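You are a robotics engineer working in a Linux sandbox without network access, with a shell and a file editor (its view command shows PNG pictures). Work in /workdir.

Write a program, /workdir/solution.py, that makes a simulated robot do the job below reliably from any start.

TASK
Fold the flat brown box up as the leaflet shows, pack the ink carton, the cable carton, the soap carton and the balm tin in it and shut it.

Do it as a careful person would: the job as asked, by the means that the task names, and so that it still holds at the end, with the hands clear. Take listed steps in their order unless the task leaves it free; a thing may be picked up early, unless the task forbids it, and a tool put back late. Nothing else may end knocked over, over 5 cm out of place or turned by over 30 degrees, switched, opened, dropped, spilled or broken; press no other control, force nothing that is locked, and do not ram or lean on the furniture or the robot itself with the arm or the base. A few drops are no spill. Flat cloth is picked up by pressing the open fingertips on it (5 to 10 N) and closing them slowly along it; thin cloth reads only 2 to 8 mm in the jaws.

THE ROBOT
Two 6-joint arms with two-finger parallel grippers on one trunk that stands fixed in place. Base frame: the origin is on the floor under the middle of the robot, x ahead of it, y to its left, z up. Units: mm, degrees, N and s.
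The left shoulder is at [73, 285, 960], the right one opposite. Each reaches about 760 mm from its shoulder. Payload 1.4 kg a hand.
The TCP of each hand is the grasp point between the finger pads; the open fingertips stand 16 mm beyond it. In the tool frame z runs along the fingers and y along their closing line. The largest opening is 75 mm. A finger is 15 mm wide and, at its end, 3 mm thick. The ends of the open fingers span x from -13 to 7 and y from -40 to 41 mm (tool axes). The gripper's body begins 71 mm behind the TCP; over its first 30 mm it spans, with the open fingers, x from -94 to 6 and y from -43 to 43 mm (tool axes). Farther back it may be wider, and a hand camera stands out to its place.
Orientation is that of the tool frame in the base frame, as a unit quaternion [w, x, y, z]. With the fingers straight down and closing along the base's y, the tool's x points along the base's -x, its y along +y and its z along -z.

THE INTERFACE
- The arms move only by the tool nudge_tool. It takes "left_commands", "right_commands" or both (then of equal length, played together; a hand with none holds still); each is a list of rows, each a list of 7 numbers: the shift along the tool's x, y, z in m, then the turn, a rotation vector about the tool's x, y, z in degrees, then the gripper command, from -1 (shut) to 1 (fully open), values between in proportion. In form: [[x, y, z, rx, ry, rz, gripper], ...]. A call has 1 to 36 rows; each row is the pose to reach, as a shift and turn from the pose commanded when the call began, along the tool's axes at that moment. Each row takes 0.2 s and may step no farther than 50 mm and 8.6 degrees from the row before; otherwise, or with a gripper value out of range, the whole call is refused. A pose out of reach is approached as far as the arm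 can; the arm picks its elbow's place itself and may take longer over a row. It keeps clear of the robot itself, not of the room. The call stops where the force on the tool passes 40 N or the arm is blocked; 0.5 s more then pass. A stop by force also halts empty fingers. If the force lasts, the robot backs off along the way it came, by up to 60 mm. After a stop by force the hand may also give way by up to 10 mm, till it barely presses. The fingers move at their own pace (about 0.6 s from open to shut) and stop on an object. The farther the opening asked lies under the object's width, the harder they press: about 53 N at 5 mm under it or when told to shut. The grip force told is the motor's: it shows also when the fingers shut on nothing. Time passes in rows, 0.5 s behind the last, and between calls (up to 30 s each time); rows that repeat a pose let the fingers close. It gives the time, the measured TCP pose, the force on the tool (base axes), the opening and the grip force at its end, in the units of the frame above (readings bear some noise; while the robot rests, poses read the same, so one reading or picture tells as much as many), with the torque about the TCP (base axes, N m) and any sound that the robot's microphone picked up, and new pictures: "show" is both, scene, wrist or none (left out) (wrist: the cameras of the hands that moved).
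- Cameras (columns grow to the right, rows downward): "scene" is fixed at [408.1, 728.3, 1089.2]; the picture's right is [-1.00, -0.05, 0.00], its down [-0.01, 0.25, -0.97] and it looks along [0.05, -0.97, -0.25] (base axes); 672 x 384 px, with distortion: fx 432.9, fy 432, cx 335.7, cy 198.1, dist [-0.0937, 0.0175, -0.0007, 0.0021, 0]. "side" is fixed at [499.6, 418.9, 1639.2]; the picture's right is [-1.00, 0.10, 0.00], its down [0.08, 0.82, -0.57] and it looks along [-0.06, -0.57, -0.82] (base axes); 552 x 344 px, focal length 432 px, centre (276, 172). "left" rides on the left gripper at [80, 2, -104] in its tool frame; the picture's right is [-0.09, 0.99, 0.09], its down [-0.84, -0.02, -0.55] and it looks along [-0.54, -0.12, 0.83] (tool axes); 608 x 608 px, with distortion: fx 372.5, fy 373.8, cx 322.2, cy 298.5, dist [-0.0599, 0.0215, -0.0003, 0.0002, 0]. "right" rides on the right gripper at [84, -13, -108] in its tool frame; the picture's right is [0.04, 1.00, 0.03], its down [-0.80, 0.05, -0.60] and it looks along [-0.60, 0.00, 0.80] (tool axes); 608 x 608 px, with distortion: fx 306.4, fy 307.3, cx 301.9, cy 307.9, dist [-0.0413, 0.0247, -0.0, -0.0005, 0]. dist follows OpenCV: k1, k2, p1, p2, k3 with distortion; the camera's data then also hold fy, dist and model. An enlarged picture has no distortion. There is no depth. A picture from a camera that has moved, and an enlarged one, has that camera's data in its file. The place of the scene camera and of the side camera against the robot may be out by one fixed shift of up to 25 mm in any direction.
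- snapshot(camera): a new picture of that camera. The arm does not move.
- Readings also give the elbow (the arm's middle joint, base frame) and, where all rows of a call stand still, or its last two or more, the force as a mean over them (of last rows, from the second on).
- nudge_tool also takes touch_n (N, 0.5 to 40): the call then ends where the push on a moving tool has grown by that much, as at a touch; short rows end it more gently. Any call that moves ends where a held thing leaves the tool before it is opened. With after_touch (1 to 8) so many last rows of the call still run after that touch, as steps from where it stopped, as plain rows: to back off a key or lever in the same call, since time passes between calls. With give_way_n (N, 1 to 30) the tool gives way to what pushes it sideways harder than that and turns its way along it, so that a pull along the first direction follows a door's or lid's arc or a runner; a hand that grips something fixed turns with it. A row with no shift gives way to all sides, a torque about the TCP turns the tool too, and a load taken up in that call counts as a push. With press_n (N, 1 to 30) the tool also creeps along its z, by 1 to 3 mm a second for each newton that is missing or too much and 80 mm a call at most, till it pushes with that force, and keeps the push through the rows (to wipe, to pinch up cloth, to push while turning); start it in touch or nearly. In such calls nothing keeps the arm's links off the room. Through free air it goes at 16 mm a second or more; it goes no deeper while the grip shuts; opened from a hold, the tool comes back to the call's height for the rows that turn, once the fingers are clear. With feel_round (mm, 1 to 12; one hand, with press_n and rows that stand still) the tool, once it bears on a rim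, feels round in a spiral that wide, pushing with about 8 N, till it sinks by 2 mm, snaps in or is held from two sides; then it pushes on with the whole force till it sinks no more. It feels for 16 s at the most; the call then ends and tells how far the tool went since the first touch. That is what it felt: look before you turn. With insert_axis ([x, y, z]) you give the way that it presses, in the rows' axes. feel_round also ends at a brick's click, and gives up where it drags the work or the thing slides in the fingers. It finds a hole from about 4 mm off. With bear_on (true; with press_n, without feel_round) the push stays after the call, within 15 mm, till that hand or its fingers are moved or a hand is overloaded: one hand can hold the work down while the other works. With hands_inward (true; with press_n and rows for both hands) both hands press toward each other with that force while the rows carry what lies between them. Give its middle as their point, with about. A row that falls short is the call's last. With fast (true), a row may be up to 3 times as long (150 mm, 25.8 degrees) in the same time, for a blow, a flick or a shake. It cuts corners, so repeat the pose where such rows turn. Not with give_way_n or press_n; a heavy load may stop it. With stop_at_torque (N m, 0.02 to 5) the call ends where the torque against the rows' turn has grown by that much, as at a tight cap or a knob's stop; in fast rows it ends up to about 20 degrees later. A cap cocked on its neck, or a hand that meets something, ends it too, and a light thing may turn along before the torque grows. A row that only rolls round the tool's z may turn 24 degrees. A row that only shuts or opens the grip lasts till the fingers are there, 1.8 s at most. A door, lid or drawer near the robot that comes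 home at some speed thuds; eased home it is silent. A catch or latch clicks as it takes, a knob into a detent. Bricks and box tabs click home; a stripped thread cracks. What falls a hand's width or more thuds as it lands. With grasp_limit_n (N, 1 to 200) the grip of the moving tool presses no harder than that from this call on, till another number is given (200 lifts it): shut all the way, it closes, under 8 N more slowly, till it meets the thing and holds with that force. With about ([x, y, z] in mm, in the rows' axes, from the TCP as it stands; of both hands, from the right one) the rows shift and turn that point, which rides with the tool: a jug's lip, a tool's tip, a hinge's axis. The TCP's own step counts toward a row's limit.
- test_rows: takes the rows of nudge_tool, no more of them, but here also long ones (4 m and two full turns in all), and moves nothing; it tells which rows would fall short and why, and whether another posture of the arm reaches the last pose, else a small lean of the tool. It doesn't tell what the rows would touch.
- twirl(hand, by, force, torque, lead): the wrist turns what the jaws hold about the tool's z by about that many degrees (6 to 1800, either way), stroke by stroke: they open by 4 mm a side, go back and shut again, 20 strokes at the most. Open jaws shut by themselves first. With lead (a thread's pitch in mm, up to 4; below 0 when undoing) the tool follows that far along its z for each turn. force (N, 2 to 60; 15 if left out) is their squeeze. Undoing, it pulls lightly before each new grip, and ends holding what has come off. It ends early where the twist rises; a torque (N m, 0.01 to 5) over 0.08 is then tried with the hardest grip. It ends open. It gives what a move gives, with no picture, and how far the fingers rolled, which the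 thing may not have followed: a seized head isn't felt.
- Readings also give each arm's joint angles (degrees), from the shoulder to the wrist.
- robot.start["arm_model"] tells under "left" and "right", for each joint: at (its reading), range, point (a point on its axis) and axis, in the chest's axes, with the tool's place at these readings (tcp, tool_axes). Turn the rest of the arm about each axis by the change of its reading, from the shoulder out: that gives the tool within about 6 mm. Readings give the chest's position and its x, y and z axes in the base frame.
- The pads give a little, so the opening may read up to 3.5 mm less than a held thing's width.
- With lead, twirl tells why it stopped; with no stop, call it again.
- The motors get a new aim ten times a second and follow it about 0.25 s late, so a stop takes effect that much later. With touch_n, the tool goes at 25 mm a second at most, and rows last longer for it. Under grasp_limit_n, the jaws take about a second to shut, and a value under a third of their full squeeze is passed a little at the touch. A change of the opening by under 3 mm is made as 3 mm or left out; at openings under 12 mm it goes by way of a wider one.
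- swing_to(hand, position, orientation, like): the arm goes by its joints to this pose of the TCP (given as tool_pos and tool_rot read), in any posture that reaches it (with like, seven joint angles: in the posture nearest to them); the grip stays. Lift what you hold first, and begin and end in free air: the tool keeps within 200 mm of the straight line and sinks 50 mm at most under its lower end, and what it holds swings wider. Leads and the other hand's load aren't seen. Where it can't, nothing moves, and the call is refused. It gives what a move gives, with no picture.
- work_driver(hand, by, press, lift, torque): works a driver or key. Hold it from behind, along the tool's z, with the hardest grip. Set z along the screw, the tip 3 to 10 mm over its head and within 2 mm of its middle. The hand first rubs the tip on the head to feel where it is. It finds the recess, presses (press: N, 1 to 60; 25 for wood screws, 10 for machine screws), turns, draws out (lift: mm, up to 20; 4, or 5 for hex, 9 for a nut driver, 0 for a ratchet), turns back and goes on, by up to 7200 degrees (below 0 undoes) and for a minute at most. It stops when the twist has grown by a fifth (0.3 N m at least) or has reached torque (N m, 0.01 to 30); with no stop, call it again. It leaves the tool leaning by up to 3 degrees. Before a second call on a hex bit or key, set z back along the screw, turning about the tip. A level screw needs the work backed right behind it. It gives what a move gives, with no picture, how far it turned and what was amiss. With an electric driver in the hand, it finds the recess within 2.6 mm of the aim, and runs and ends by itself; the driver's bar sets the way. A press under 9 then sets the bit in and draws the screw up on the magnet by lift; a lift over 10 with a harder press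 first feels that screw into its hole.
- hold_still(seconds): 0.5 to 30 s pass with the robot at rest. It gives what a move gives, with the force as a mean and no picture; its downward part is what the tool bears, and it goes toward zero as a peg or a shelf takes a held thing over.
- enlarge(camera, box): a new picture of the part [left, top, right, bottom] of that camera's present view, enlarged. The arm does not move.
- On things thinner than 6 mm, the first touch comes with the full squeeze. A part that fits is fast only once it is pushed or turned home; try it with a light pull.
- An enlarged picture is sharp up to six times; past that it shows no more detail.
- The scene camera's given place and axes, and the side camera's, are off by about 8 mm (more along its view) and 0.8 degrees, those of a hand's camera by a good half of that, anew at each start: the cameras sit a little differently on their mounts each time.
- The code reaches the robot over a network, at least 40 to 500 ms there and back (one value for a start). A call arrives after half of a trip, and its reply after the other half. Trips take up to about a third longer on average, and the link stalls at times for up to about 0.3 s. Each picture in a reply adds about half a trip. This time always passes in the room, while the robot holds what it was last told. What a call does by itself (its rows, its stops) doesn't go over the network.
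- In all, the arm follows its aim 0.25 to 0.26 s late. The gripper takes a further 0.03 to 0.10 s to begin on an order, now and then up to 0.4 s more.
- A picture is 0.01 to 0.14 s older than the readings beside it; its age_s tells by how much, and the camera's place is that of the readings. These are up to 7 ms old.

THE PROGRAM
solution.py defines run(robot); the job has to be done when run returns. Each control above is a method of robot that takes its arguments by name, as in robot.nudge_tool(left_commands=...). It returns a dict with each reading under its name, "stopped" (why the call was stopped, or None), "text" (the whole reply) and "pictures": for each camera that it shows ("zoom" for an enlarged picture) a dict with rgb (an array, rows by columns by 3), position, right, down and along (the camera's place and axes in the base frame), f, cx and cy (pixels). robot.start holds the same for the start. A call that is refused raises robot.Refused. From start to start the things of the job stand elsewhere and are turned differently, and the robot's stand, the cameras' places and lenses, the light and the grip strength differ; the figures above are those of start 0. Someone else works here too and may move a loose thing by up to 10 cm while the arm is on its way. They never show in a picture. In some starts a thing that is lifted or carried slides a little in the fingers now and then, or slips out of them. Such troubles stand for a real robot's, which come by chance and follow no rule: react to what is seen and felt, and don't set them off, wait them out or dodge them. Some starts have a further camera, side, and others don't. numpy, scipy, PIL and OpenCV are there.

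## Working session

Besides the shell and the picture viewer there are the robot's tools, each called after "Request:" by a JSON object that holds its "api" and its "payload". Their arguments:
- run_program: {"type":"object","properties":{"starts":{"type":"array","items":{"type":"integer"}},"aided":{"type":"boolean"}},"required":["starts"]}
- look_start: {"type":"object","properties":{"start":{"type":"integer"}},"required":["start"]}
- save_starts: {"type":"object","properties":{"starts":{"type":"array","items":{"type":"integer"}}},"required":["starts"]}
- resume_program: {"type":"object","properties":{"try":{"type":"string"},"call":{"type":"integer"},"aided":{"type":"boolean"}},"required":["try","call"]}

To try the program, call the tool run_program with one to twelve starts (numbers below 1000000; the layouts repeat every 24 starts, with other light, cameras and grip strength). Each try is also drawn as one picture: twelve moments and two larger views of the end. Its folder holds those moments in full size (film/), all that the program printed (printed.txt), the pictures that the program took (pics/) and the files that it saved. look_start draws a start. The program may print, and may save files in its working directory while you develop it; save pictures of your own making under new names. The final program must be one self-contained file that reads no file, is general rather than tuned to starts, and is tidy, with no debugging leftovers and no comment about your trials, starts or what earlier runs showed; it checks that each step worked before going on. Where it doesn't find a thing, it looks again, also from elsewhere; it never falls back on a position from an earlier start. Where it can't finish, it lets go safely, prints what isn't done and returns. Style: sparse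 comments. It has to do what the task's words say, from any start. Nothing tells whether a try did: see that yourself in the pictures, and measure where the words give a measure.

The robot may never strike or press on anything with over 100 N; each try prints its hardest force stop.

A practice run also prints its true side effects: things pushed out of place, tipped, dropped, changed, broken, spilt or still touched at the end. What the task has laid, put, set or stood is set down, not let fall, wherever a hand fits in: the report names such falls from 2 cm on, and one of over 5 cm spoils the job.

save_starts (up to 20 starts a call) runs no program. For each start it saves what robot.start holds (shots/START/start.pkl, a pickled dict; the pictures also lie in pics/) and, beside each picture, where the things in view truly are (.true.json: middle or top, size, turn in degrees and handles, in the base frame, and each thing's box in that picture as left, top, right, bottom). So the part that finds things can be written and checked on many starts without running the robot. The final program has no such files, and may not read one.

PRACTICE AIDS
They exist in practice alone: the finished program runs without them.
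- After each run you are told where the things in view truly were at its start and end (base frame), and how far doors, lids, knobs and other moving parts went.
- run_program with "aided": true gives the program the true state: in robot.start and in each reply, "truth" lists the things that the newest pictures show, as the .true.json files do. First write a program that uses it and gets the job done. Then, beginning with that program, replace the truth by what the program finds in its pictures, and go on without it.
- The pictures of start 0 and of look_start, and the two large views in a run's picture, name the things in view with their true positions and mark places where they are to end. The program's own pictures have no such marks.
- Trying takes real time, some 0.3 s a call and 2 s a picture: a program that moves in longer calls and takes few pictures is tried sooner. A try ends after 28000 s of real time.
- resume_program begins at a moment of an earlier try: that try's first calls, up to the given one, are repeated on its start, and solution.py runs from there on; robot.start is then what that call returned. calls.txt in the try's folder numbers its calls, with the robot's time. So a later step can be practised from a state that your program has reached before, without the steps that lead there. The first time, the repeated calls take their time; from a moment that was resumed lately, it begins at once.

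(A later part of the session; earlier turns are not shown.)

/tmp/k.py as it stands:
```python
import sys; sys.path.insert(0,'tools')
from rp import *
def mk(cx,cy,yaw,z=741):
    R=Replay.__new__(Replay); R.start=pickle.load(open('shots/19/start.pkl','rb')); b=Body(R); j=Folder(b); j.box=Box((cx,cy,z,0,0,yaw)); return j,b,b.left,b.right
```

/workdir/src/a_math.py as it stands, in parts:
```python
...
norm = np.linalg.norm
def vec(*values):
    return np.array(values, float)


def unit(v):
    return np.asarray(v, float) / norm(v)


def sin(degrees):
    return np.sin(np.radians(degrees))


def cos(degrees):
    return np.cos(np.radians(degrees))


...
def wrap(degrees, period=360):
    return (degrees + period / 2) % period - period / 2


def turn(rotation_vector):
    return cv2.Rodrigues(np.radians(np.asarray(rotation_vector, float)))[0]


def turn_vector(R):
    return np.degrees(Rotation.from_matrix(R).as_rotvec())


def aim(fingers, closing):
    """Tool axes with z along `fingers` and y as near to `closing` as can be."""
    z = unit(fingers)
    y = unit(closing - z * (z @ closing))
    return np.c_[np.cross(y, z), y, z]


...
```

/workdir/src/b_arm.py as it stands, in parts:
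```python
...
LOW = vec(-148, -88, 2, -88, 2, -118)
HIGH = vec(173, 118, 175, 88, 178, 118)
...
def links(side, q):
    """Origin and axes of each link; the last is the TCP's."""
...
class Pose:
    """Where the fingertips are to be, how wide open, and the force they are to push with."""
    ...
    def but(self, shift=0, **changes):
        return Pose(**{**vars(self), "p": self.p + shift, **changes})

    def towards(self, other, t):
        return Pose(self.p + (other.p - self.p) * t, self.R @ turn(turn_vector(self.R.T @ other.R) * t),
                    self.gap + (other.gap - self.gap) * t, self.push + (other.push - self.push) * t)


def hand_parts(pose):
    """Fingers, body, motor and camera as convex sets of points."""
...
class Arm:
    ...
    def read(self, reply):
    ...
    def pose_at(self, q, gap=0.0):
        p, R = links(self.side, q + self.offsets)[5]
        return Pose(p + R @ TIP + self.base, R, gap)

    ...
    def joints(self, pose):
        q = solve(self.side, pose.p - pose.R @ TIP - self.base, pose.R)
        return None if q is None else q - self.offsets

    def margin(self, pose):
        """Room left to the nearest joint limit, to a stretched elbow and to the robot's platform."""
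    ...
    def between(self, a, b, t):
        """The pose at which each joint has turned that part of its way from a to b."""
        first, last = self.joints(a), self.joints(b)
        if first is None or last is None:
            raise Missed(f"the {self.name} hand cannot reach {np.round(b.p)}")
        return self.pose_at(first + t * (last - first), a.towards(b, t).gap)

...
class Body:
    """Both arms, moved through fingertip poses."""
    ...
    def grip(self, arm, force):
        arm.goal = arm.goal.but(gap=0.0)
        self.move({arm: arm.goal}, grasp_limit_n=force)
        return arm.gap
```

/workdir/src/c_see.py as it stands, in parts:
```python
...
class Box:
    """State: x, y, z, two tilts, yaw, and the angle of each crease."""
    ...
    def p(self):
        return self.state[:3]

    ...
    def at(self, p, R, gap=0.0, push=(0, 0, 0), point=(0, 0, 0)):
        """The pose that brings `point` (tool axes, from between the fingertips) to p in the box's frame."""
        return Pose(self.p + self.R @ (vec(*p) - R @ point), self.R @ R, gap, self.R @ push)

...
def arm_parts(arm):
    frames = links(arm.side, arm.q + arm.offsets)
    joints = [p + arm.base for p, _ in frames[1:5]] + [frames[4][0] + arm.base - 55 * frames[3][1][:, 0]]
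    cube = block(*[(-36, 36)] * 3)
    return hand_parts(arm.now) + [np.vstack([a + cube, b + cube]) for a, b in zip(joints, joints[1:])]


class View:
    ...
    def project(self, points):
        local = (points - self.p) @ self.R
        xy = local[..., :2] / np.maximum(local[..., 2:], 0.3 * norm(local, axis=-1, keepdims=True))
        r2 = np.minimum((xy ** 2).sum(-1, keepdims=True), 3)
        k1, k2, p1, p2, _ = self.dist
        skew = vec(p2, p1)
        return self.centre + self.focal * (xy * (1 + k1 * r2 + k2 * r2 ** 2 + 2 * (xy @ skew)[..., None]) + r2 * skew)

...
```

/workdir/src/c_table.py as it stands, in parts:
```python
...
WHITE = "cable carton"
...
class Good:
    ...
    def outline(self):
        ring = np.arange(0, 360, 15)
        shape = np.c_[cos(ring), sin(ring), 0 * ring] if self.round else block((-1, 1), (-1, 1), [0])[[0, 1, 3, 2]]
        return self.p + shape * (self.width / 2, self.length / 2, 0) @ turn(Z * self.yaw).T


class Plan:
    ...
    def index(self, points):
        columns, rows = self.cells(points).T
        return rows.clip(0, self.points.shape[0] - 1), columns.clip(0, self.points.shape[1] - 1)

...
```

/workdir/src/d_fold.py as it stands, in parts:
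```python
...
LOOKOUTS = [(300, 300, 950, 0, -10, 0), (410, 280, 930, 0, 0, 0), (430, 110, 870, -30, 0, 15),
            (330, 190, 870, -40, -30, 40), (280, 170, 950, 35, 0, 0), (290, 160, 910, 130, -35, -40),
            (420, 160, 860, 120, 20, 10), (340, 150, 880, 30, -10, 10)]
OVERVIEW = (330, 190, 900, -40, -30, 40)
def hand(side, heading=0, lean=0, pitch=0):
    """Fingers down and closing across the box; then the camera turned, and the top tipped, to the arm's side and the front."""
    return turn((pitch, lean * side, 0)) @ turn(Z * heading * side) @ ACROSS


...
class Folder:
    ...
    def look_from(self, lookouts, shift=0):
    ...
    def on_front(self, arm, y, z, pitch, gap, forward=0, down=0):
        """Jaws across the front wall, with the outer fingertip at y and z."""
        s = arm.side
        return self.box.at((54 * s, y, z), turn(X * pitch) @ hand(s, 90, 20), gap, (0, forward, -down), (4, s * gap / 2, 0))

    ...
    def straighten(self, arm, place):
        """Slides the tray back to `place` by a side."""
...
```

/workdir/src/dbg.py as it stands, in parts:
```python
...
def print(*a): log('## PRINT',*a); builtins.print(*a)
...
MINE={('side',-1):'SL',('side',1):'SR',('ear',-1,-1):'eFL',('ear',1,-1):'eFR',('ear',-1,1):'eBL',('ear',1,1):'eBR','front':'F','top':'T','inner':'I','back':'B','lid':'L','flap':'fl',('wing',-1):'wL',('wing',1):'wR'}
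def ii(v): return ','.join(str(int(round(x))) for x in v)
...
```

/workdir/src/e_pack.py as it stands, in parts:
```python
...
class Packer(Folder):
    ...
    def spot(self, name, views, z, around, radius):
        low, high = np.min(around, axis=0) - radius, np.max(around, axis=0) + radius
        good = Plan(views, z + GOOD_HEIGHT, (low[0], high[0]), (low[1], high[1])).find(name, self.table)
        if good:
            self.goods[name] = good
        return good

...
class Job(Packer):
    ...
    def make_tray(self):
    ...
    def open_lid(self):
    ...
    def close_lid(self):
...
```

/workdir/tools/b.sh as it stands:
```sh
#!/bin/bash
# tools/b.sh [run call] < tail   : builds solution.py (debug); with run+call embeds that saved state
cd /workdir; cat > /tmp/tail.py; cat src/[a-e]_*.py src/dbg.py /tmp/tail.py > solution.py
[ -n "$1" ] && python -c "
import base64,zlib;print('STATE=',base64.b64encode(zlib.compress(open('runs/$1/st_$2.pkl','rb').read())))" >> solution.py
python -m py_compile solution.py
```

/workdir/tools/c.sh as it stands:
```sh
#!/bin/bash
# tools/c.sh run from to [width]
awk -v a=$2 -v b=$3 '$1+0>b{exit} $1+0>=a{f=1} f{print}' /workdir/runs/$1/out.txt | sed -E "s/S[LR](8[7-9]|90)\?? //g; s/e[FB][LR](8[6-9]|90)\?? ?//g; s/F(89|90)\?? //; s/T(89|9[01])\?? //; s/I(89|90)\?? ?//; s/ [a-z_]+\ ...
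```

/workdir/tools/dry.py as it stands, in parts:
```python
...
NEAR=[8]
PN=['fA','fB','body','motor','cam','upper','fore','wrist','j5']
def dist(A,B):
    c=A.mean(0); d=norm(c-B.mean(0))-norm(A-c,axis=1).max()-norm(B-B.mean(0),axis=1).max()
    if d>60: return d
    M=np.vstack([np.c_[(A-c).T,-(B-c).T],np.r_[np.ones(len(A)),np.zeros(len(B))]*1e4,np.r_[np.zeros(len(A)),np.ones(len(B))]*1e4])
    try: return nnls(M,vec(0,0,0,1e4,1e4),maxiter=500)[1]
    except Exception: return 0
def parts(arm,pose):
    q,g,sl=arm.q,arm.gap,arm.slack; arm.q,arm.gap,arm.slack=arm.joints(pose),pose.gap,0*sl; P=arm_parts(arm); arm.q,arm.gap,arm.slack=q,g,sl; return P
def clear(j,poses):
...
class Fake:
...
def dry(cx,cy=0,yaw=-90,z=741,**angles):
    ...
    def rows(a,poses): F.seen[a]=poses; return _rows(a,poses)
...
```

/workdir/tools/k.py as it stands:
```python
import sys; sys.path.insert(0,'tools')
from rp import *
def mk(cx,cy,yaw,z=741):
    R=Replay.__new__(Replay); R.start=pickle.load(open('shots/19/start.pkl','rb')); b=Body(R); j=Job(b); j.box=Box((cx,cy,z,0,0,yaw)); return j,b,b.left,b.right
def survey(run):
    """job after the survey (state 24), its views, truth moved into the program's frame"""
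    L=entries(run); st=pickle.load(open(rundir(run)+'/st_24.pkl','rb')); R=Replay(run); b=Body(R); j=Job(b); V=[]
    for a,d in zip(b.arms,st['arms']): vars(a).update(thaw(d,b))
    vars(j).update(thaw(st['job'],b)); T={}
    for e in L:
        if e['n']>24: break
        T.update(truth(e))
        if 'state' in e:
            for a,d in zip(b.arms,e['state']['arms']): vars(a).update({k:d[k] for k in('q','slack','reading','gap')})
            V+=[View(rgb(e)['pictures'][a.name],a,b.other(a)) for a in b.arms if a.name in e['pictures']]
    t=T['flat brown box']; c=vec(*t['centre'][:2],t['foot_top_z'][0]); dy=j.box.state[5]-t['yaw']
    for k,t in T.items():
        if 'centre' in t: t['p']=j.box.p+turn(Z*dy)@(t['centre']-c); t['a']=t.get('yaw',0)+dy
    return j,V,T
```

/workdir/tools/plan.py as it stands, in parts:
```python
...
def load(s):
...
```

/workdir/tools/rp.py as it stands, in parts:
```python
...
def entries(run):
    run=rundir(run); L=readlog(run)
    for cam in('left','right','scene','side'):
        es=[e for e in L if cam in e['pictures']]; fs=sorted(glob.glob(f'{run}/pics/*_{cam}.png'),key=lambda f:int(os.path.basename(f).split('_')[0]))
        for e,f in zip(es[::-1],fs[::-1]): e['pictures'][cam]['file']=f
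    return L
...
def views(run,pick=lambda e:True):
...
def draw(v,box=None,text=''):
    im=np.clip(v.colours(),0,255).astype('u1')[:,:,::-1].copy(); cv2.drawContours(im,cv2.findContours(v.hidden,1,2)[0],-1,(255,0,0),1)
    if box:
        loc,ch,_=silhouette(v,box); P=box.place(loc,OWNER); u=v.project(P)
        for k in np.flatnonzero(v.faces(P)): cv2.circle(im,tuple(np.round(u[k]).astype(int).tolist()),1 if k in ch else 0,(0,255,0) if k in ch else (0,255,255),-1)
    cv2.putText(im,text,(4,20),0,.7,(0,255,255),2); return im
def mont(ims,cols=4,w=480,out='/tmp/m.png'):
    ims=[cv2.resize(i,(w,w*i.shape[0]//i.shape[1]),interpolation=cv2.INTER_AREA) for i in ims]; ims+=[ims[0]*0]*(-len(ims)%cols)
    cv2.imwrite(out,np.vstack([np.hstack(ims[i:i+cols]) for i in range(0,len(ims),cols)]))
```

```bash
cd /workdir; cat > tools/traj.py <<'E'
"""traj(cx,cy): list of (tag,call,qL,qR,gapL,gapR) for the whole folding in nominal kinematics"""
import sys; sys.path.insert(0,'/workdir/tools')
from plan import *
import dry as D
def traj(cx,cy,z=738,yaw=-90):
    D.clear=lambda j,p:((99,''),{})
    j,b,l,r=load(2); j.box=Box((cx,cy,z,0,0,yaw)); b.look=lambda *a:[]; out=[]; F=b.robot; nt=F.nudge_tool
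    j.locate=lambda *a:j.look_from([OVERVIEW],np.clip(j.box.p - (400, 0, 0), (-30, -60, 0), (40, 60, 0)))
    j.pinch=lambda a,f,*k:b.grip(a,f)
    def f(**k):
        tag='/'.join([f.name for f in traceback.extract_stack() if f.name not in('<module>','move','play','nudge_tool','f','traj','attempt','at_workplace','make_tray','<lambda>')][-2:])
        for i in range(len(next(iter(F.seen.values())))):
            ps=[F.seen[a][i] if a in F.seen else a.goal for a in b.arms]
            out.append((tag,F.n,*[a.joints(p) for a,p in zip(b.arms,ps)],*[p.gap for p in ps]))
        return nt(**k)
    F.nudge_tool=f
    j.look_from(LOOKOUTS); j.place=Box(j.box.state); j.make_tray(); j.straighten(r,j.place); j.open_lid(); j.close_lid()
    return out
E
python - <<'E'
import sys; sys.path.insert(0,'/workdir/tools')
from traj import *
T=traj(402,0); l,r=Arm('left',-1),Arm('right',1); S=[]; last=None
for t in T:
    k=np.r_[t[2],t[3]]
    if last is None or abs(k-last).max()>9:
        last=k; P=[parts(a,a.pose_at(q,g)) for a,q,g in zip((l,r),t[2:4],t[4:]) for a.gap in [0]]
        d=min(dist(A,B) for A in P[0] for B in P[1])
        if d<70: S.append([*np.round(k,1).tolist(),round(t[4]),round(t[5])])
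print(len(T),len(S))
open('/tmp/probe.py','w').write('S='+str(S)+'''
def run(robot):
    b=Body(robot); rng=np.random.default_rng(int(abs(robot.start["left_tool_pos"][0])*10)); out=[]
    for s in S*2:
        k=rng.integers(2); d=unit(vec(0,1-2*k,0)+rng.normal(0,.6,3)*(1,0,.6)); rows={}; Q={}
        for i,a in enumerate(b.arms):
            P=a.pose_at(np.clip(vec(*s[6*i:6*i+6])+rng.normal(0,1,6)*(0,0,0,5,5,8),LOW+2,HIGH-2),s[12+i]); w=d*(i==k)
            Q[a.name]=[a.joints(P.but(w*x)) for x in np.linspace(50,-110,27)]
            while Q[a.name] and Q[a.name][-1] is None: Q[a.name].pop()
        n=min(map(len,Q.values()))
        if n<10 or any(q is None for v in Q.values() for q in v): continue
        for i,a in enumerate(b.arms):
            q=Q[a.name]=[a.q+(Q[a.name][0]-a.q)*t/9 for t in range(1,10)]+Q[a.name][:n]; p0,R0=a.reading
            rows[a.name+"_commands"]=[[float(v) for v in (*R0.T@(p-p0)/1000,*turn_vector(R0.T@R),s[12+i]/37.5-1)] for p,R in (links(a.side,x)[5] for x in q)]
        try: t=robot.test_rows(**rows)["text"]
        except robot.Refused as e: t="REF "+str(e)
        out.append((k,Q,s[12:],t))
    pickle.dump(out,open("probe.pkl","wb"))
''')
E
tools/b.sh < /tmp/probe.py
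```

```text
2363 300
```

Request:
{"api": "run_program", "payload": {"starts": [1], "aided": true}}

```text
start 1: the program ran to its end; ended at 78 s after 600 calls; force stops 0; side effects: none; picture: runs/063_start1/film.png
truly, at the start (base frame, mm): flat brown box middle [408.0, -52.0, 742.0], turned -101.0 degrees; ink carton middle [316.0, 234.0, 749.0], turned 39.0 degrees; flat brown box inside top [410.0, -52.0, 743.0], turned -101.0 degrees; cable carton middle [437.0, 270.0, 749.0], turned 11.0 degrees; soap carton middle [528.0, -237.0, 750.0], turned 112.0 degrees; balm tin middle [626.0, -198.0, 752.0], turned -93.0 degrees; flat brown box left front ear middle [340.0, 85.0, 742.0], turned to -0.0 degrees (shut 90.0, open 0.0); flat brown box left side middle [431.0, 68.0, 742.0], turned to -0.0 degrees (shut 90.0, open 0.0); flat brown box wall top middle [290.0, -29.0, 742.0], turned to 0.0 degrees (shut 90.0, open 0.0); flat brown box inner wall middle [263.0, -24.0, 742.0], turned to 0.0 degrees (shut 90.0, open 0.0); flat brown box front wall middle [318.0, -35.0, 742.0], turned to 0.0 degrees (shut 90.0, open 0.0); flat brown box left back ear middle [521.0, 51.0, 742.0], turned to 0.0 degrees (shut 90.0, open 0.0); flat brown box back wall middle [499.0, -69.0, 742.0], turned to -0.0 degrees (shut 90.0, open 0.0); flat brown box right front ear middle [295.0, -154.0, 742.0], turned to 0.0 degrees (shut 90.0, open 0.0); hub cover middle [544.0, 310.0, 754.0], turned 148.0 degrees; flat brown box right side middle [386.0, -171.0, 742.0], turned to 0.0 degrees (shut 90.0, open 0.0)
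truly, at the end (base frame, mm): flat brown box middle [408.0, -52.0, 742.0], turned -101.0 degrees; ink carton middle [316.0, 234.0, 749.0], turned 39.0 degrees; flat brown box inside top [410.0, -52.0, 743.0], turned -101.0 degrees; cable carton middle [437.0, 270.0, 749.0], turned 11.0 degrees; soap carton middle [528.0, -237.0, 750.0], turned 112.0 degrees; balm tin middle [626.0, -198.0, 752.0], turned -93.0 degrees; flat brown box left front ear middle [340.0, 85.0, 742.0], turned to -0.0 degrees (shut 90.0, open 0.0); flat brown box left side middle [431.0, 68.0, 742.0], turned to -0.0 degrees (shut 90.0, open 0.0); flat brown box wall top middle [290.0, -29.0, 742.0], turned to 0.0 degrees (shut 90.0, open 0.0); flat brown box inner wall middle [263.0, -24.0, 742.0], turned to 0.0 degrees (shut 90.0, open 0.0); flat brown box front wall middle [318.0, -35.0, 742.0], turned to 0.0 degrees (shut 90.0, open 0.0); flat brown box left back ear middle [521.0, 51.0, 742.0], turned to 0.0 degrees (shut 90.0, open 0.0); flat brown box back wall middle [499.0, -69.0, 742.0], turned to -0.0 degrees (shut 90.0, open 0.0); flat brown box right front ear middle [295.0, -154.0, 742.0], turned to 0.0 degrees (shut 90.0, open 0.0); hub cover middle [544.0, 310.0, 754.0], turned 148.0 degrees; flat brown box right side middle [386.0, -171.0, 742.0], turned to 0.0 degrees (shut 90.0, open 0.0)
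truly, parts that move: flat brown box left front ear turns from 90 (shut) to 0 (open) degrees: -0 at the start, -0 to -0 on the way, -0 at the end; flat brown box left side turns from 90 (shut) to 0 (open) degrees: -0 at the start, -0 to -0 on the way, -0 at the end; flat brown box wall top turns from 90 (shut) to 0 (open) degrees: 0 at the start, 0 to 0 on the way, 0 at the end; flat brown box inner wall turns from 90 (shut) to 0 (open) degrees: 0 at the start, 0 to 0 on the way, 0 at the end; flat brown box front wall turns from 90 (shut) to 0 (open) degrees: 0 at the start, 0 to 0 on the way, 0 at the end; flat brown box left back ear turns from 90 (shut) to 0 (open) degrees: 0 at the start, 0 to 0 on the way, 0 at the end; flat brown box back wall turns from 90 (shut) to 0 (open) degrees: -0 at the start, -0 to -0 on the way, -0 at the end; flat brown box right front ear turns from 90 (shut) to 0 (open) degrees: 0 at the start, 0 to 0 on the way, 0 at the end
```

```bash
cd /workdir; python - <<'E'
import pickle
O=pickle.load(open('runs/063_start1/probe.pkl','rb'))
for i in (3,50,120): print(O[i][0],O[i][3][:420]); print()
E
```

```text
1 every row is in reach

1 right hand would fall short: row 36 (row 36: the arm would meet the other arm; short by 6.0 mm and 0.0 degrees; another posture of the arm reaches the last pose)

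1 every row is in reach
```

```bash
cd /workdir; cat > /tmp/q.py <<'E'
import sys; sys.path.insert(0,'/workdir/tools')
from dry import *
import collections
O=pickle.load(open('runs/063_start1/probe.pkl','rb')); A=Arm('left',-1),Arm('right',1); data=[]; st=collections.defaultdict(list); c=collections.Counter()
for a in A: a.gap=0
def dd(q,g):
    P=[parts(a,a.pose_at(x,y)) for a,x,y in zip(A,q,g)]
    return min((dist(U,V),'-'.join(sorted([PN[i],PN[k]]))) for i,U in enumerate(P[0]) for k,V in enumerate(P[1]))
for k,Q,g,t in O:
    r=[int(x) for x in re.findall(r'rows? (\d+)',t)]; q=list(zip(Q['left'],Q['right']))
    if not r: c['free' if 'every' in t else t[:30]]+=1; data.append((q[-1],None,g)) if 'every' in t else 0; continue
    if 'other arm' not in t: c['else']+=1; continue
    f=min(r)
    if f<=10: c['early']+=1; continue
    if c['ok']<2: print(t[:330])
    c['ok']+=1; data.append((q[f-2],q[f-1],g)); d,n=dd(q[f-1],g); d2,n2=dd(q[f-2],g); st[n2].append(round(d2))
print(c)
for n,v in sorted(st.items()): print(n,len(v),np.percentile(v,[0,10,50,90,100]))
pickle.dump(data,open('/tmp/coll.pkl','wb'))
E
python /tmp/q.py
```

```text
right hand would fall short: row 32, 33, 34, 35, 36 (row 32: the arm would meet the other arm; short by 7.0 mm and 0.0 degrees; another posture of the arm reaches the last pose)
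left hand would fall short: row 30, 31, 32, 33, 34, 35, 36 (row 30: the arm would meet the other arm; short by 6.0 mm and 0.0 degrees; another posture of the arm reaches the last pose)
Counter({'free': 408, 'ok': 166, 'else': 26})
body-body 30 [0. 0. 0. 0. 0.]
body-cam 15 [0. 0. 0. 0. 4.]
body-fA 12 [ 0.  0.  0.  0. 16.]
body-fB 11 [0. 0. 0. 1. 5.]
body-fore 4 [0. 0. 0. 0. 0.]
body-j5 27 [ 0.   0.   0.  17.4 20. ]
cam-fA 1 [0. 0. 0. 0. 0.]
cam-j5 25 [0. 0. 0. 0. 4.]
fA-fB 1 [8. 8. 8. 8. 8.]
fA-fore 1 [0. 0. 0. 0. 0.]
fA-j5 2 [ 0.   1.5  7.5 13.5 15. ]
fore-j5 17 [0. 0. 0. 0. 0.]
j5-j5 17 [ 0.  0.  8. 21. 22.]
j5-wrist 3 [0.  0.2 1.  5.8 7. ]
```

```bash
cd /workdir; cat > /tmp/q2.py <<'E'
import sys; sys.path.insert(0,'/workdir/tools')
from rp import *
O=pickle.load(open('runs/063_start1/probe.pkl','rb')); e=entries('063_start1')[0]; q0=[np.delete(e[n+'_joint angles'],2) for n in('left','right')]
def pts(side,q):
    F=links(side,q); P=[F[2][0],F[3][0],F[4][0],F[5][0]]
    return np.vstack([np.linspace(a,b,20,endpoint=False) for a,b in zip(P,P[1:])]+[P[-1]])
def md(ql,qr):
    D=norm(pts(-1,ql)[:,None]-pts(1,qr)[None],axis=2); i,k=np.unravel_index(D.argmin(),D.shape); return int(D.min()),int(i),int(k)
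print(e['left_tool_pos'],e['right_tool_pos']); n=0; fr=[]
for k,Q,g,t in O:
    r=[int(x) for x in re.findall(r'rows? (\d+)',t)]; q=list(zip(Q['left'],Q['right']))
    if not r: fr.append(min(md(*x)[0] for x in q))
    if r and 'other arm' in t:
        f=min(r); n+=1
        if n%7==0: print(k,t[:5],t.count('hand'),f,md(*q[f-2]),md(*q[f-1]),'| vs start',md(q[f-1][0],q0[1])[0],md(q0[0],q[f-1][1])[0])
print(np.percentile(fr,[0,1,5,25,50]))
E
python /tmp/q2.py
```

```text
Traceback (most recent call last):
  File "/tmp/q2.py", line 3, in <module>
    O=pickle.load(open('runs/063_start1/probe.pkl','rb')); e=entries('063_start1')[0]; q0=[np.delete(e[n+'_joint angles'],2) for n in('left','right')]
                                                             ~~~~~~~^^^^^^^^^^^^^^
  File "/workdir/tools/rp.py", line 7, in entries
    run=rundir(run); L=readlog(run)
                       ~~~~~~~^^^^^
  File "/workdir/tools/lg.py", line 3, in readlog
    L=[]; f=open(run+'/log.pkl','rb')
            ~~~~^^^^^^^^^^^^^^^^^^^^^
FileNotFoundError: [Errno 2] No such file or directory: '/workdir/runs/063_start1/log.pkl'
```

```bash
cd /workdir; sed -i "s/entries('063_start1')/entries('061_start1')/" /tmp/q2.py; python /tmp/q2.py
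```

```text
[311.9, 118.4, 1000.9] [322.3, -533.7, 953.4]
1 right 1 36 (102, 60, 56) (101, 60, 56) | vs start 495 170
0 left  1 27 (133, 60, 60) (127, 60, 60) | vs start 498 251
1 right 1 24 (58, 59, 60) (54, 58, 60) | vs start 578 146
1 right 1 27 (74, 60, 60) (68, 60, 60) | vs start 578 141
1 right 1 32 (88, 60, 58) (82, 60, 58) | vs start 541 211
1 right 1 32 (93, 60, 54) (88, 60, 54) | vs start 566 197
1 right 1 30 (94, 60, 60) (94, 60, 60) | vs start 595 193
1 right 1 29 (71, 60, 60) (66, 60, 60) | vs start 583 150
1 right 1 35 (86, 53, 60) (80, 53, 60) | vs start 583 146
0 left  1 29 (46, 58, 60) (42, 57, 60) | vs start 542 278
1 right 1 30 (126, 60, 52) (121, 60, 52) | vs start 601 127
1 right 1 30 (124, 52, 59) (124, 51, 58) | vs start 580 97
1 right 1 25 (157, 40, 40) (152, 40, 40) | vs start 496 186
0 left  1 35 (121, 56, 60) (124, 56, 60) | vs start 455 251
1 right 1 30 (101, 60, 57) (96, 60, 57) | vs start 531 189
0 left  1 28 (63, 60, 60) (59, 60, 60) | vs start 541 177
0 left  1 33 (111, 60, 56) (109, 60, 55) | vs start 478 263
0 left  1 27 (136, 60, 55) (132, 60, 54) | vs start 505 263
1 right 1 29 (112, 60, 57) (111, 60, 56) | vs start 595 223
0 left  1 34 (160, 53, 60) (162, 53, 60) | vs start 532 215
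0 left  1 27 (97, 49, 60) (93, 49, 60) | vs start 530 189
1 right 1 35 (59, 60, 54) (58, 60, 54) | vs start 582 99
0 left  1 30 (121, 60, 58) (115, 60, 58) | vs start 524 171
[ 12.   36.3  61.4  97.  133. ]
```

```bash
cd /workdir; cat > /tmp/q3.py <<'E'
import sys; sys.path.insert(0,'/workdir/tools')
from dry import *
data=pickle.load(open('/tmp/coll.pkl','rb')); A=Arm('left',-1),Arm('right',1)
for a in A: a.gap=0
def near(U,V):
    c=U.mean(0); M=np.vstack([np.c_[(U-c).T,-(V-c).T],np.r_[np.ones(len(U)),np.zeros(len(V))]*1e4,np.r_[np.zeros(len(U)),np.ones(len(V))]*1e4])
    x,d=nnls(M,vec(0,0,0,1e4,1e4),maxiter=500); return d,x[:len(U)]@U,x[len(U):]@V
for q,q1,g in data:
    if q1 is None: continue
    P=[parts(a,a.pose_at(x,y)) for a,x,y in zip(A,q1,g)]
    d,i,k=min((dist(U,V),i,k) for i,U in enumerate(P[0]) for k,V in enumerate(P[1]))
    if d>3:
        d,u,v=near(P[0][i],P[1][k]); o=[]
        for a,x,n,w in zip(A,q1,(i,k),(v,u)):
            p,R=links(a.side,x)[4 if n>4 else 5]; R=links(a.side,x)[3][1] if n>4 else R; o.append(f'{PN[n]} {ii(R.T@(w-p))} J5={x[4]-90:.0f} J6={x[5]:.0f}')
        print(round(d),*o,sep=' | ')
E
python /tmp/q3.py
```

```text
15 | j5 -124,-14,-15 J5=15 J6=-18 | j5 -115,8,-31 J5=14 J6=-30
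15 | j5 -92,-34,9 J5=18 J6=-31 | j5 -96,21,32 J5=14 J6=-38
15 | j5 -91,-36,6 J5=21 J6=-116 | j5 -88,39,2 J5=27 J6=-92
8 | j5 -83,-34,5 J5=-1 J6=-84 | j5 -69,44,-15 J5=-2 J6=-106
14 | body -21,-56,-88 J5=5 J6=-6 | j5 -120,13,13 J5=-15 J6=43
10 | j5 -108,-16,19 J5=-5 J6=35 | fA 3,52,-50 J5=-12 J6=24
13 | body -26,-55,-88 J5=-14 J6=44 | fA 8,30,26 J5=-14 J6=36
12 | body -60,-53,-57 J5=-33 J6=-25 | j5 -110,4,38 J5=-2 J6=-55
6 | body -30,-48,-60 J5=-25 J6=-16 | j5 -101,-2,48 J5=-3 J6=-38
3 | fB 6,-9,5 J5=-18 J6=36 | fA -98,16,-51 J5=-20 J6=-45
8 | body -98,-49,-59 J5=12 J6=13 | j5 -74,33,23 J5=28 J6=39
12 | j5 -92,-28,12 J5=29 J6=-61 | j5 -99,16,25 J5=32 J6=-55
15 | j5 -91,-32,18 J5=28 J6=-58 | j5 -97,34,0 J5=40 J6=-59
16 | j5 -120,-9,-23 J5=24 J6=-109 | j5 -125,5,-11 J5=25 J6=-92
5 | j5 -111,-5,-33 J5=3 J6=-86 | j5 -97,20,-2 J5=6 J6=-105
13 | body -104,-51,-61 J5=-5 J6=-10 | j5 -98,28,31 J5=-15 J6=39
8 | j5 -99,3,38 J5=-13 J6=36 | body -95,50,-62 J5=-11 J6=-59
9 | j5 -76,26,41 J5=-13 J6=47 | body -97,51,-62 J5=-13 J6=-72
9 | j5 -101,-12,37 J5=-19 J6=29 | body -103,45,-62 J5=-3 J6=-52
12 | j5 -100,-15,43 J5=-10 J6=39 | body -41,54,-61 J5=-5 J6=10
16 | body -14,-57,-58 J5=-24 J6=-20 | j5 -117,4,38 J5=-3 J6=-28
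8 | body -75,-50,-65 J5=-27 J6=-35 | j5 -109,3,44 J5=-12 J6=-62
10 | body -65,-52,-59 J5=-15 J6=3 | j5 -107,9,42 J5=-14 J6=-45
5 | body -97,-46,-60 J5=4 J6=-2 | body -54,47,-87 J5=36 J6=33
```

```bash
cd /workdir; python - <<'E'
import re
s=open('tools/dry.py').read()
s=s.replace("P=arm_parts(arm); arm.q","P=arm_parts(arm); F=links(arm.side,arm.q+arm.offsets); P[8]=F[4][0]+arm.base+CYL@F[3][1].T; arm.q")
s=s.replace("def dist(","CYL=np.array([(x,38*cos(a),38*sin(a)) for x in(-112,30) for a in range(0,360,45)])\ndef dist(",1)
open('tools/dry.py','w').write(s)
E
cat > tools/gaps.py <<'E'
import sys; sys.path.insert(0,'/workdir/tools')
from traj import *
A=Arm('left',-1),Arm('right',1)
for a in A: a.gap=0
def dd(t):
    P=[parts(a,a.pose_at(x,y)) for a,x,y in zip(A,t[2:4],t[4:])]
    return min((round(dist(U,V)),PN[i]+'-'+PN[k]) for i,U in enumerate(P[0]) for k,V in enumerate(P[1]) if i>1 or k>1)
if __name__=='__main__':
  W={}
  for cx,cy in ((395,-25),(408,25)):
    for t in traj(cx,cy): W[t[1],t[0]]=min(W.get((t[1],t[0]),(999,)),dd(t))
  for (n,tag),w in W.items():
    if w[0]<(28 if 'j5' in w[1] else 14): print(n,tag,*w)
E
time python tools/gaps.py; python - <<'E'
import pickle,glob,numpy as np
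np.set_printoptions(precision=1,suppress=True)
O=[a['offsets'] for f in glob.glob('/workdir/runs/06[12]_*/st_24.pkl') for a in pickle.load(open(f,'rb'))['arms']]
print(np.std(O,0),abs(np.array(O)).max(0))
E
```

```text
5 look_from/travel 21 j5-j5
6 look_from/travel 0 j5-j5
39 fold_ear/twist_ear 10 j5-fore
40 fold_ear/twist_ear 23 j5-fore
41 fold_ear/twist_ear 10 j5-fore
42 fold_ear/twist_ear 14 j5-fore
43 fold_ear/hop 17 j5-fore
51 fold_ear/twist_ear 10 fore-j5
52 fold_ear/twist_ear 24 fore-j5
53 fold_ear/twist_ear 10 fore-j5
54 fold_ear/twist_ear 13 fore-j5
55 fold_ear/hop 17 fore-j5
66 fold_ear/hop 9 cam-j5
67 twist_ear/grip 16 cam-j5
68 fold_ear/twist_ear 15 cam-j5
69 fold_ear/twist_ear 15 cam-j5
70 fold_ear/twist_ear 11 cam-j5
71 fold_ear/hop 19 cam-j5
82 fold_ear/hop 9 j5-cam
83 twist_ear/grip 15 j5-cam
84 fold_ear/twist_ear 14 j5-cam
85 fold_ear/twist_ear 14 j5-cam
86 fold_ear/twist_ear 10 j5-cam
87 fold_ear/hop 18 j5-cam
108 roll_front 12 body-fB
110 roll_front 19 motor-j5
111 lock_front/hop 0 body-j5
184 close_lid/shut 20 fore-j5
185 close_lid/shut 23 fore-j5
192 close_lid/shut 20 fore-j5
193 close_lid/shut 20 fore-j5
194 close_lid/shut 21 fore-j5
195 close_lid/shut 21 fore-j5
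196 close_lid/shut 24 fore-j5
199 look_from/travel 26 body-j5
[0.4 0.3 0.5 2.6 1.5 2.5] [1.1 1.  2.2 5.7 3.5 6.6]
real	0m17.180s
user	0m17.248s
sys	0m0.052s
```

```bash
cd /workdir; tools/c.sh 062_start14 82 86 170;  tools/c.sh 062_start10 250 252 150; python - <<'E'
import sys; sys.path.insert(0,'/workdir/tools')
from rp import *
for e in entries('062_start14'):
    if e['n'] in(85,86): print(e['text'].split('\n')[:2],e['stopped'],e['left_joint angles'],e['right_joint angles'])
E
```

```text
82 travel L -133,-109,177 d 0,1,0 f 0,1,0 g0 R 187,-98,176 d 0,0,-1 f 0,-5,2 g0 | 409,24,736,-92,0 
85 travel L -107,-52,162 d 31,-73,35 f -109,264,-377 g0 R 157,-38,160 d -26,-69,34 f 71,258,-372 g0 | 409,24,736,-92,0 
## > 85 travel left hand OOR: row 5 (row 5: the arm would meet the other arm; short by 7.0 mm and 3.0 degrees)
## PRINT Stopped: left hand out of reach. Not done: laying the flat box out, folding the tray, raising the back wall, packing, shutting the lid.
## MISS 85 None
86 retreat L -107,-55,160 d -1,-3,-2 f 1,-2,3 g0 R 159,-42,157 d 2,-4,-3 f -1,-3,6 g0 | 409,24,736,-92,0 
## > 86 retreat right hand OOR: row 1 (row 1: the arm would meet the other arm; short by 10.0 mm and 7.0 degrees)
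## 86 157s end | 409,24,736,-92,0 
250 roll_front R 50,-59,27 d 0,2,3 f -1,0,-5 g14 | 396,22,741,-90,0 T73 I98
251 hop L -52,29,60 d 138,29,-30 f -47,5,170 g0 | 396,22,741,-90,0 T73 I98
## > 251 hop left hand OOR: row 8 (row 8: the arm would meet the other arm; short by 6.0 mm and 0.0 degrees)
## MISS 251 Missed('left hand out of reach')
252 retreat L -52,29,61 d 0,0,0 f 0,0,-2 g0 R 49,-59,28 d 0,1,1 f 0,0,-2 g13 | 396,22,741,-90,0 T73 I98
['t: 156.5', 'left_tool_pos: [349.1, 125.3, 919.3]'] None [49.9, 2.3, 0.0, 126.4, 34.8, 114.3, -92.0] [49.2, 2.3, 0.0, 125.1, 35.3, 112.0, -95.2]
['t: 157.4', 'left_tool_pos: [347.0, 126.0, 917.7]'] None [49.9, 2.3, 0.0, 126.3, 35.5, 113.8, -92.2] [49.1, 2.5, 0.0, 125.0, 36.6, 111.1, -95.6]
```

```bash
cd /workdir; cat > /tmp/o.py <<'E'
import sys; sys.path.insert(0,'/workdir/tools')
from plan import *
j,b,l,r=load(2); NEAR[0]=20
def gap(p,q):
    P,Q=parts(l,p),parts(r,q); return min((round(dist(U,V))-12*(8 in(i,k)),PN[i]+'-'+PN[k]) for i,U in enumerate(P) for k,V in enumerate(Q))
def lk(arm,x,y,z,heading,pitch,lean): return Pose(vec(x,-y*arm.side,z),turn(Z*heading*arm.side)@turn(-Y*pitch)@turn(X*lean*arm.side)@aim(-Z,Y))
for y5,y6 in((170,160),(190,170),(195,180),(200,175)):
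    L=[list(x) for x in LOOKOUTS]; L[4][1]=y5; L[5][1]=y6
    print(y5,y6,[min(gap(*[a.between(lk(a,*u),lk(a,*v),t) for a in b.arms])[0] for t in np.linspace(0,1,9)) for u,v in zip(L,L[1:]+[OVERVIEW])],[round(l.margin(lk(l,*u))) for u in L[4:6]])
cases=[]
for cx,cy in ((395,-25),(408,25)):
    B=Box((cx,cy,738,0,0,-90))
    for n,v in MINE.items():
        if v[0] in 'SeFTI': B[n]=89
    cases.append(B)
def ev(W):
    G=(99,''); N=(99,'')
    for B in cases:
        j.box=B; q=j.on_front(r,-68,22,0,14); P=[B.at((-x,y,z),hand(-1,*a)) for x,y,z,*a in [(45,30,3,65,25,-3),*W,(45,-58,66,0,22,0)]]
        for u,v in zip(P,P[1:]):
            for t in np.linspace(.2,1,5):
                p=u.towards(v,t); G=min(G,gap(p,q)); N=min(N,*[(round(d),k) for k,d in clear(j,[p,q])[1].items() if k[0]=='L'],N)
    return G,N
for W in ([(45,30,75,65,25,-3)],[(40,5,15,20,22,0),(55,-5,66,0,22,0)],[(40,0,12,0,22,0),(55,-10,66,0,22,0)],[(45,10,25,30,25,0),(65,-10,66,0,25,0)],[(45,10,25,40,30,0),(70,-10,66,0,30,0)],[(45,15,25,30,30,-5),(75,0,66,0,30,0)],[(62,15,66,20,30,0)],[(60,10,66,0,30,0)]):
    print(W,ev(W))
E
python /tmp/o.py
```

```text
170 160 [221, 65, 65, 74, 11, -12, 69, 69] [15, 15]
190 170 [221, 65, 65, 86, 42, -12, 69, 69] [16, 13]
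195 180 [221, 65, 65, 93, 53, -6, 69, 69] [16, 11]
200 175 [221, 65, 65, 99, 50, -12, 69, 69] [16, 12]
[(45, 30, 75, 65, 25, -3)] ((-12, 'body-j5'), (12, 'Lf:T'))
[(40, 5, 15, 20, 22, 0), (55, -5, 66, 0, 22, 0)] ((17, 'fore-j5'), (7, 'Lf:eBL'))
[(40, 0, 12, 0, 22, 0), (55, -10, 66, 0, 22, 0)] ((18, 'j5-j5'), (0, 'Lf:eBL'))
[(45, 10, 25, 30, 25, 0), (65, -10, 66, 0, 25, 0)] ((18, 'j5-j5'), (10, 'Lf:eBL'))
[(45, 10, 25, 40, 30, 0), (70, -10, 66, 0, 30, 0)] ((18, 'j5-j5'), (11, 'Lf:eBL'))
[(45, 15, 25, 30, 30, -5), (75, 0, 66, 0, 30, 0)] ((18, 'j5-j5'), (8, 'Lf:eBL'))
[(62, 15, 66, 20, 30, 0)] ((18, 'j5-j5'), (11, 'Lf:eBL'))
[(60, 10, 66, 0, 30, 0)] ((18, 'j5-j5'), (9, 'Lf:eBL'))
```

```bash
cd /workdir; python - <<'E'
s=open('/tmp/o.py').read(); s=s[:s.index('for y5')]+'''
L=[LOOKOUTS[k-1] for k in (2,1,6,7,8,3,4,5)]
print([min(gap(*[a.between(lk(a,*u),lk(a,*v),t) for a in b.arms])[0] for t in np.linspace(0,1,9)) for u,v in zip([OVERVIEW]+L,L+[OVERVIEW])])
print([round(min(l.margin(l.between(lk(l,*u),lk(l,*v),t)) for t in np.linspace(0,1,9))) for u,v in zip([OVERVIEW]+L,L+[OVERVIEW])])
print([round(min(min(p[:,2].min() for p in hand_parts(l.between(lk(l,*u),lk(l,*v),t))) for t in np.linspace(0,1,9))) for u,v in zip([OVERVIEW]+L,L+[OVERVIEW])])
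'''
exec(s)
E
tools/c.sh 062_start11 236 263 120 | grep -v -E 'rise|grip'; grep '## good' runs/062_start11/out.txt
```

```text
[221, 221, 46, -12, 69, 65, 65, 74, 74]
[13, 7, 7, 8, 8, 15, 35, 15, 15]
[881, 930, 882, 858, 858, 867, 851, 851, 881]
238 travel L -181,256,155 d -1,0,1 f 0,1,-2 g73 R 333,-62,185 d 0,0,1 f 0,-1,-8 g40 | 342,-4,746,-90,0 B42 L8
239 reach L -174,287,86 d -1,1,1 f 0,0,0 g73 | 342,-4,746,-90,0 B42 L8
241 shift L -173,309,36 d 0,-1,1 f -1,-1,4 g73 | 342,-4,746,-90,0 B42 L8
## 242 624s shift(ink carton) | 342,-4,746,-90,0 B42 L8
## good ink carton 721,142,746 err 0,-4,0,2 tilt 0  inbox -153,385,7
244 travel L -189,-38,153 d 0,1,-1 f -2,-1,2 g0 R 190,-34,152 d 0,0,-2 f 2,0,2 g0 | 342,-4,746,-90,0 
## 246 630s locate() | 342,-4,746,-90,0 B42? L8?
## box 336,-7,746,-90 err [ 0.1  0.4  0.  -0.2] sup 0.88 T83/90
247 travel L -156,365,158 d 1,3,4 f 0,3,-3 g14 R 334,-65,185 d 0,-2,1 f 0,0,-4 g40 | 342,-4,746,-90,0 L8
248 reach L -150,393,51 d 0,2,3 f 1,4,-4 g14 | 342,-4,746,-90,0 L8
249 pull L -183,257,2 d -3,-18,-16 f 0,-1,-4 g14 | 342,-4,746,-90,0 B42 L8
250 pull L -182,258,31 d 0,1,-1 f 0,-1,1 g14 | 342,-4,746,-90,0 B42 L8
252 travel L -306,-41,206 d 0,-3,2 f 0,0,-2 g0 R 295,-35,205 d 1,-1,1 f 0,0,-2 g0 | 342,-4,746,-90,0 
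255 travel L -287,74,184 d 1,2,0 f 0,0,-3 g0 R 275,78,186 d 2,2,2 f 0,-1,-8 g0 | 342,-4,746,-90,0 L8
258 travel L -175,-55,204 d 1,2,0 f 0,0,-2 g0 R 164,-53,205 d 0,2,1 f 0,0,-2 g0 | 342,-4,746,-90,0 
261 travel L -166,-47,164 d 1,0,0 f 0,-2,1 g0 R 154,-45,165 d 0,0,1 f 0,6,-3 g0 | 342,-4,746,-90,0 
## PRINT Stopped: the ink carton was not found. Not done: packing, shutting the lid.
## MISS 263 None
## good cable carton 346,-45,749 err 3,2,0,0 tilt 0  inbox 39,8,10
## good ink carton 721,142,746 err 0,-4,0,2 tilt 0  inbox -153,385,7
```

```bash
cd /workdir; grep -E '## good' runs/062_start13/out.txt | head -7;  tools/c.sh 062_start13 37 52 100 | grep -v -E 'rise|grip'; echo; grep -E '## good' runs/062_start17/out.txt | tail -7; grep -E '^## [0-9]+ .*(search|shift|pull)' runs/062_start17/out.txt | cut -c1-40 | tail -5
```

```text
## good ink carton 383,220,742 err 2,-1,0,-2 tilt 0  inbox -226,-182,7
## good cable carton 573,138,742 err 0,-1,0,-1 tilt 0  inbox -236,26,7
## good cable carton 573,138,742 err 0,-1,0,-1 tilt 0  inbox -236,26,7
## good cable carton 573,138,742 err 0,-1,0,-1 tilt 0  inbox -236,26,7
## good cable carton 573,138,742 err 0,0,0,-1 tilt 0  inbox -236,26,7
## good cable carton 573,138,742 err 0,-1,0,-1 tilt 0  inbox -236,26,7
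## good cable carton 573,138,742 err 0,-1,0,-1 tilt 0  inbox -236,26,7
38 travel L -207,-16,157 d 0,-1,-1 f 0,0,2 g74 R 326,-32,189 d -1,1,1 f 0,0,-2 g40 | 456,-62,745,-11
39 reach L -210,16,84 d 0,1,3 f 0,0,-2 g74 | 456,-62,745,-116,0 
41 shift L -238,29,37 d 1,1,2 f 0,0,0 g74 | 456,-62,745,-116,0 
44 travel L -258,-293,209 d 1,-1,1 f 0,-1,-2 g0 R 278,-25,208 d 1,-1,0 f 0,0,0 g0 | 456,-62,745,-116
47 travel L -292,-183,187 d -2,2,-1 f 0,0,2 g0 R 211,67,187 d 0,1,-1 f 0,0,2 g0 | 456,-62,745,-116,0
## 49 80s search(cable carton) | 456,-62,745,-116,0 
## 49 80s shift(cable carton) | 456,-62,745,-116,0 
## good cable carton 573,138,742 err 0,-1,0,-1 tilt 0  inbox -236,26,7
50 travel L -207,-15,159 d 0,1,1 f 0,0,-1 g73 R 327,-33,188 d 0,0,0 f 0,0,3 g40 | 456,-62,745,-116,0
51 reach L -210,16,81 d 1,2,0 f 0,-1,2 g73 | 456,-62,745,-116,0 

## good cable carton 359,271,746 err 1,0,0,0 tilt 0  inbox -246,13,8
## good cable carton 358,271,746 err 0,0,0,0 tilt 0  inbox -246,13,8
## good cable carton 358,271,746 err 0,0,0,0 tilt 0  inbox -246,13,8
## good cable carton 359,271,746 err 0,0,0,0 tilt 0  inbox -246,13,8
## good cable carton 359,271,746 err 0,0,0,0 tilt 0  inbox -246,13,8
## good cable carton 359,270,746 err 0,0,0,0 tilt 0  inbox -246,13,8
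## good cable carton 359,271,746 err 0,0,0,0 tilt 0  inbox -246,13,8
## 328 704s shift(cable carton) | 336,20
## 343 724s search(cable carton) | 336,2
## 343 724s shift(cable carton) | 336,20
## 358 744s search(cable carton) | 336,2
## 358 744s shift(cable carton) | 336,20
```

```bash
cd /workdir; cat > /tmp/v.py <<'E'
import sys; sys.path.insert(0,'/workdir/tools')
from rp import *
ims=[]
for run,ns,name in (('062_start11',(242,256),'ink carton'),('062_start13',(40,42),WHITE),('062_start17',(333,335),WHITE)):
    for e,j,v in views(run,lambda e:abs(e['n']-ns[0])<3 or abs(e['n']-ns[1])<3):
        if v.arm.side>0 or (e['n'] not in ns and run!='062_start17') or (run=='062_start17' and 'shift' not in e['tag']): continue
        g=j.goods[name]; s=j.spot(name,[v],j.box.p[2],[g.p],120); im=draw(v,None,f"{run[9:]} {e['n']} {s and (ii(s.p-g.p),round(wrap(s.yaw-g.yaw,180)),s.clear)}")
        cv2.polylines(im,[v.project(g.outline()+18*Z).astype('i4')],True,(0,0,255)); ims.append(im)
mont(ims[:6],3,420)
E
python /tmp/v.py
```

```text
(no output)
```

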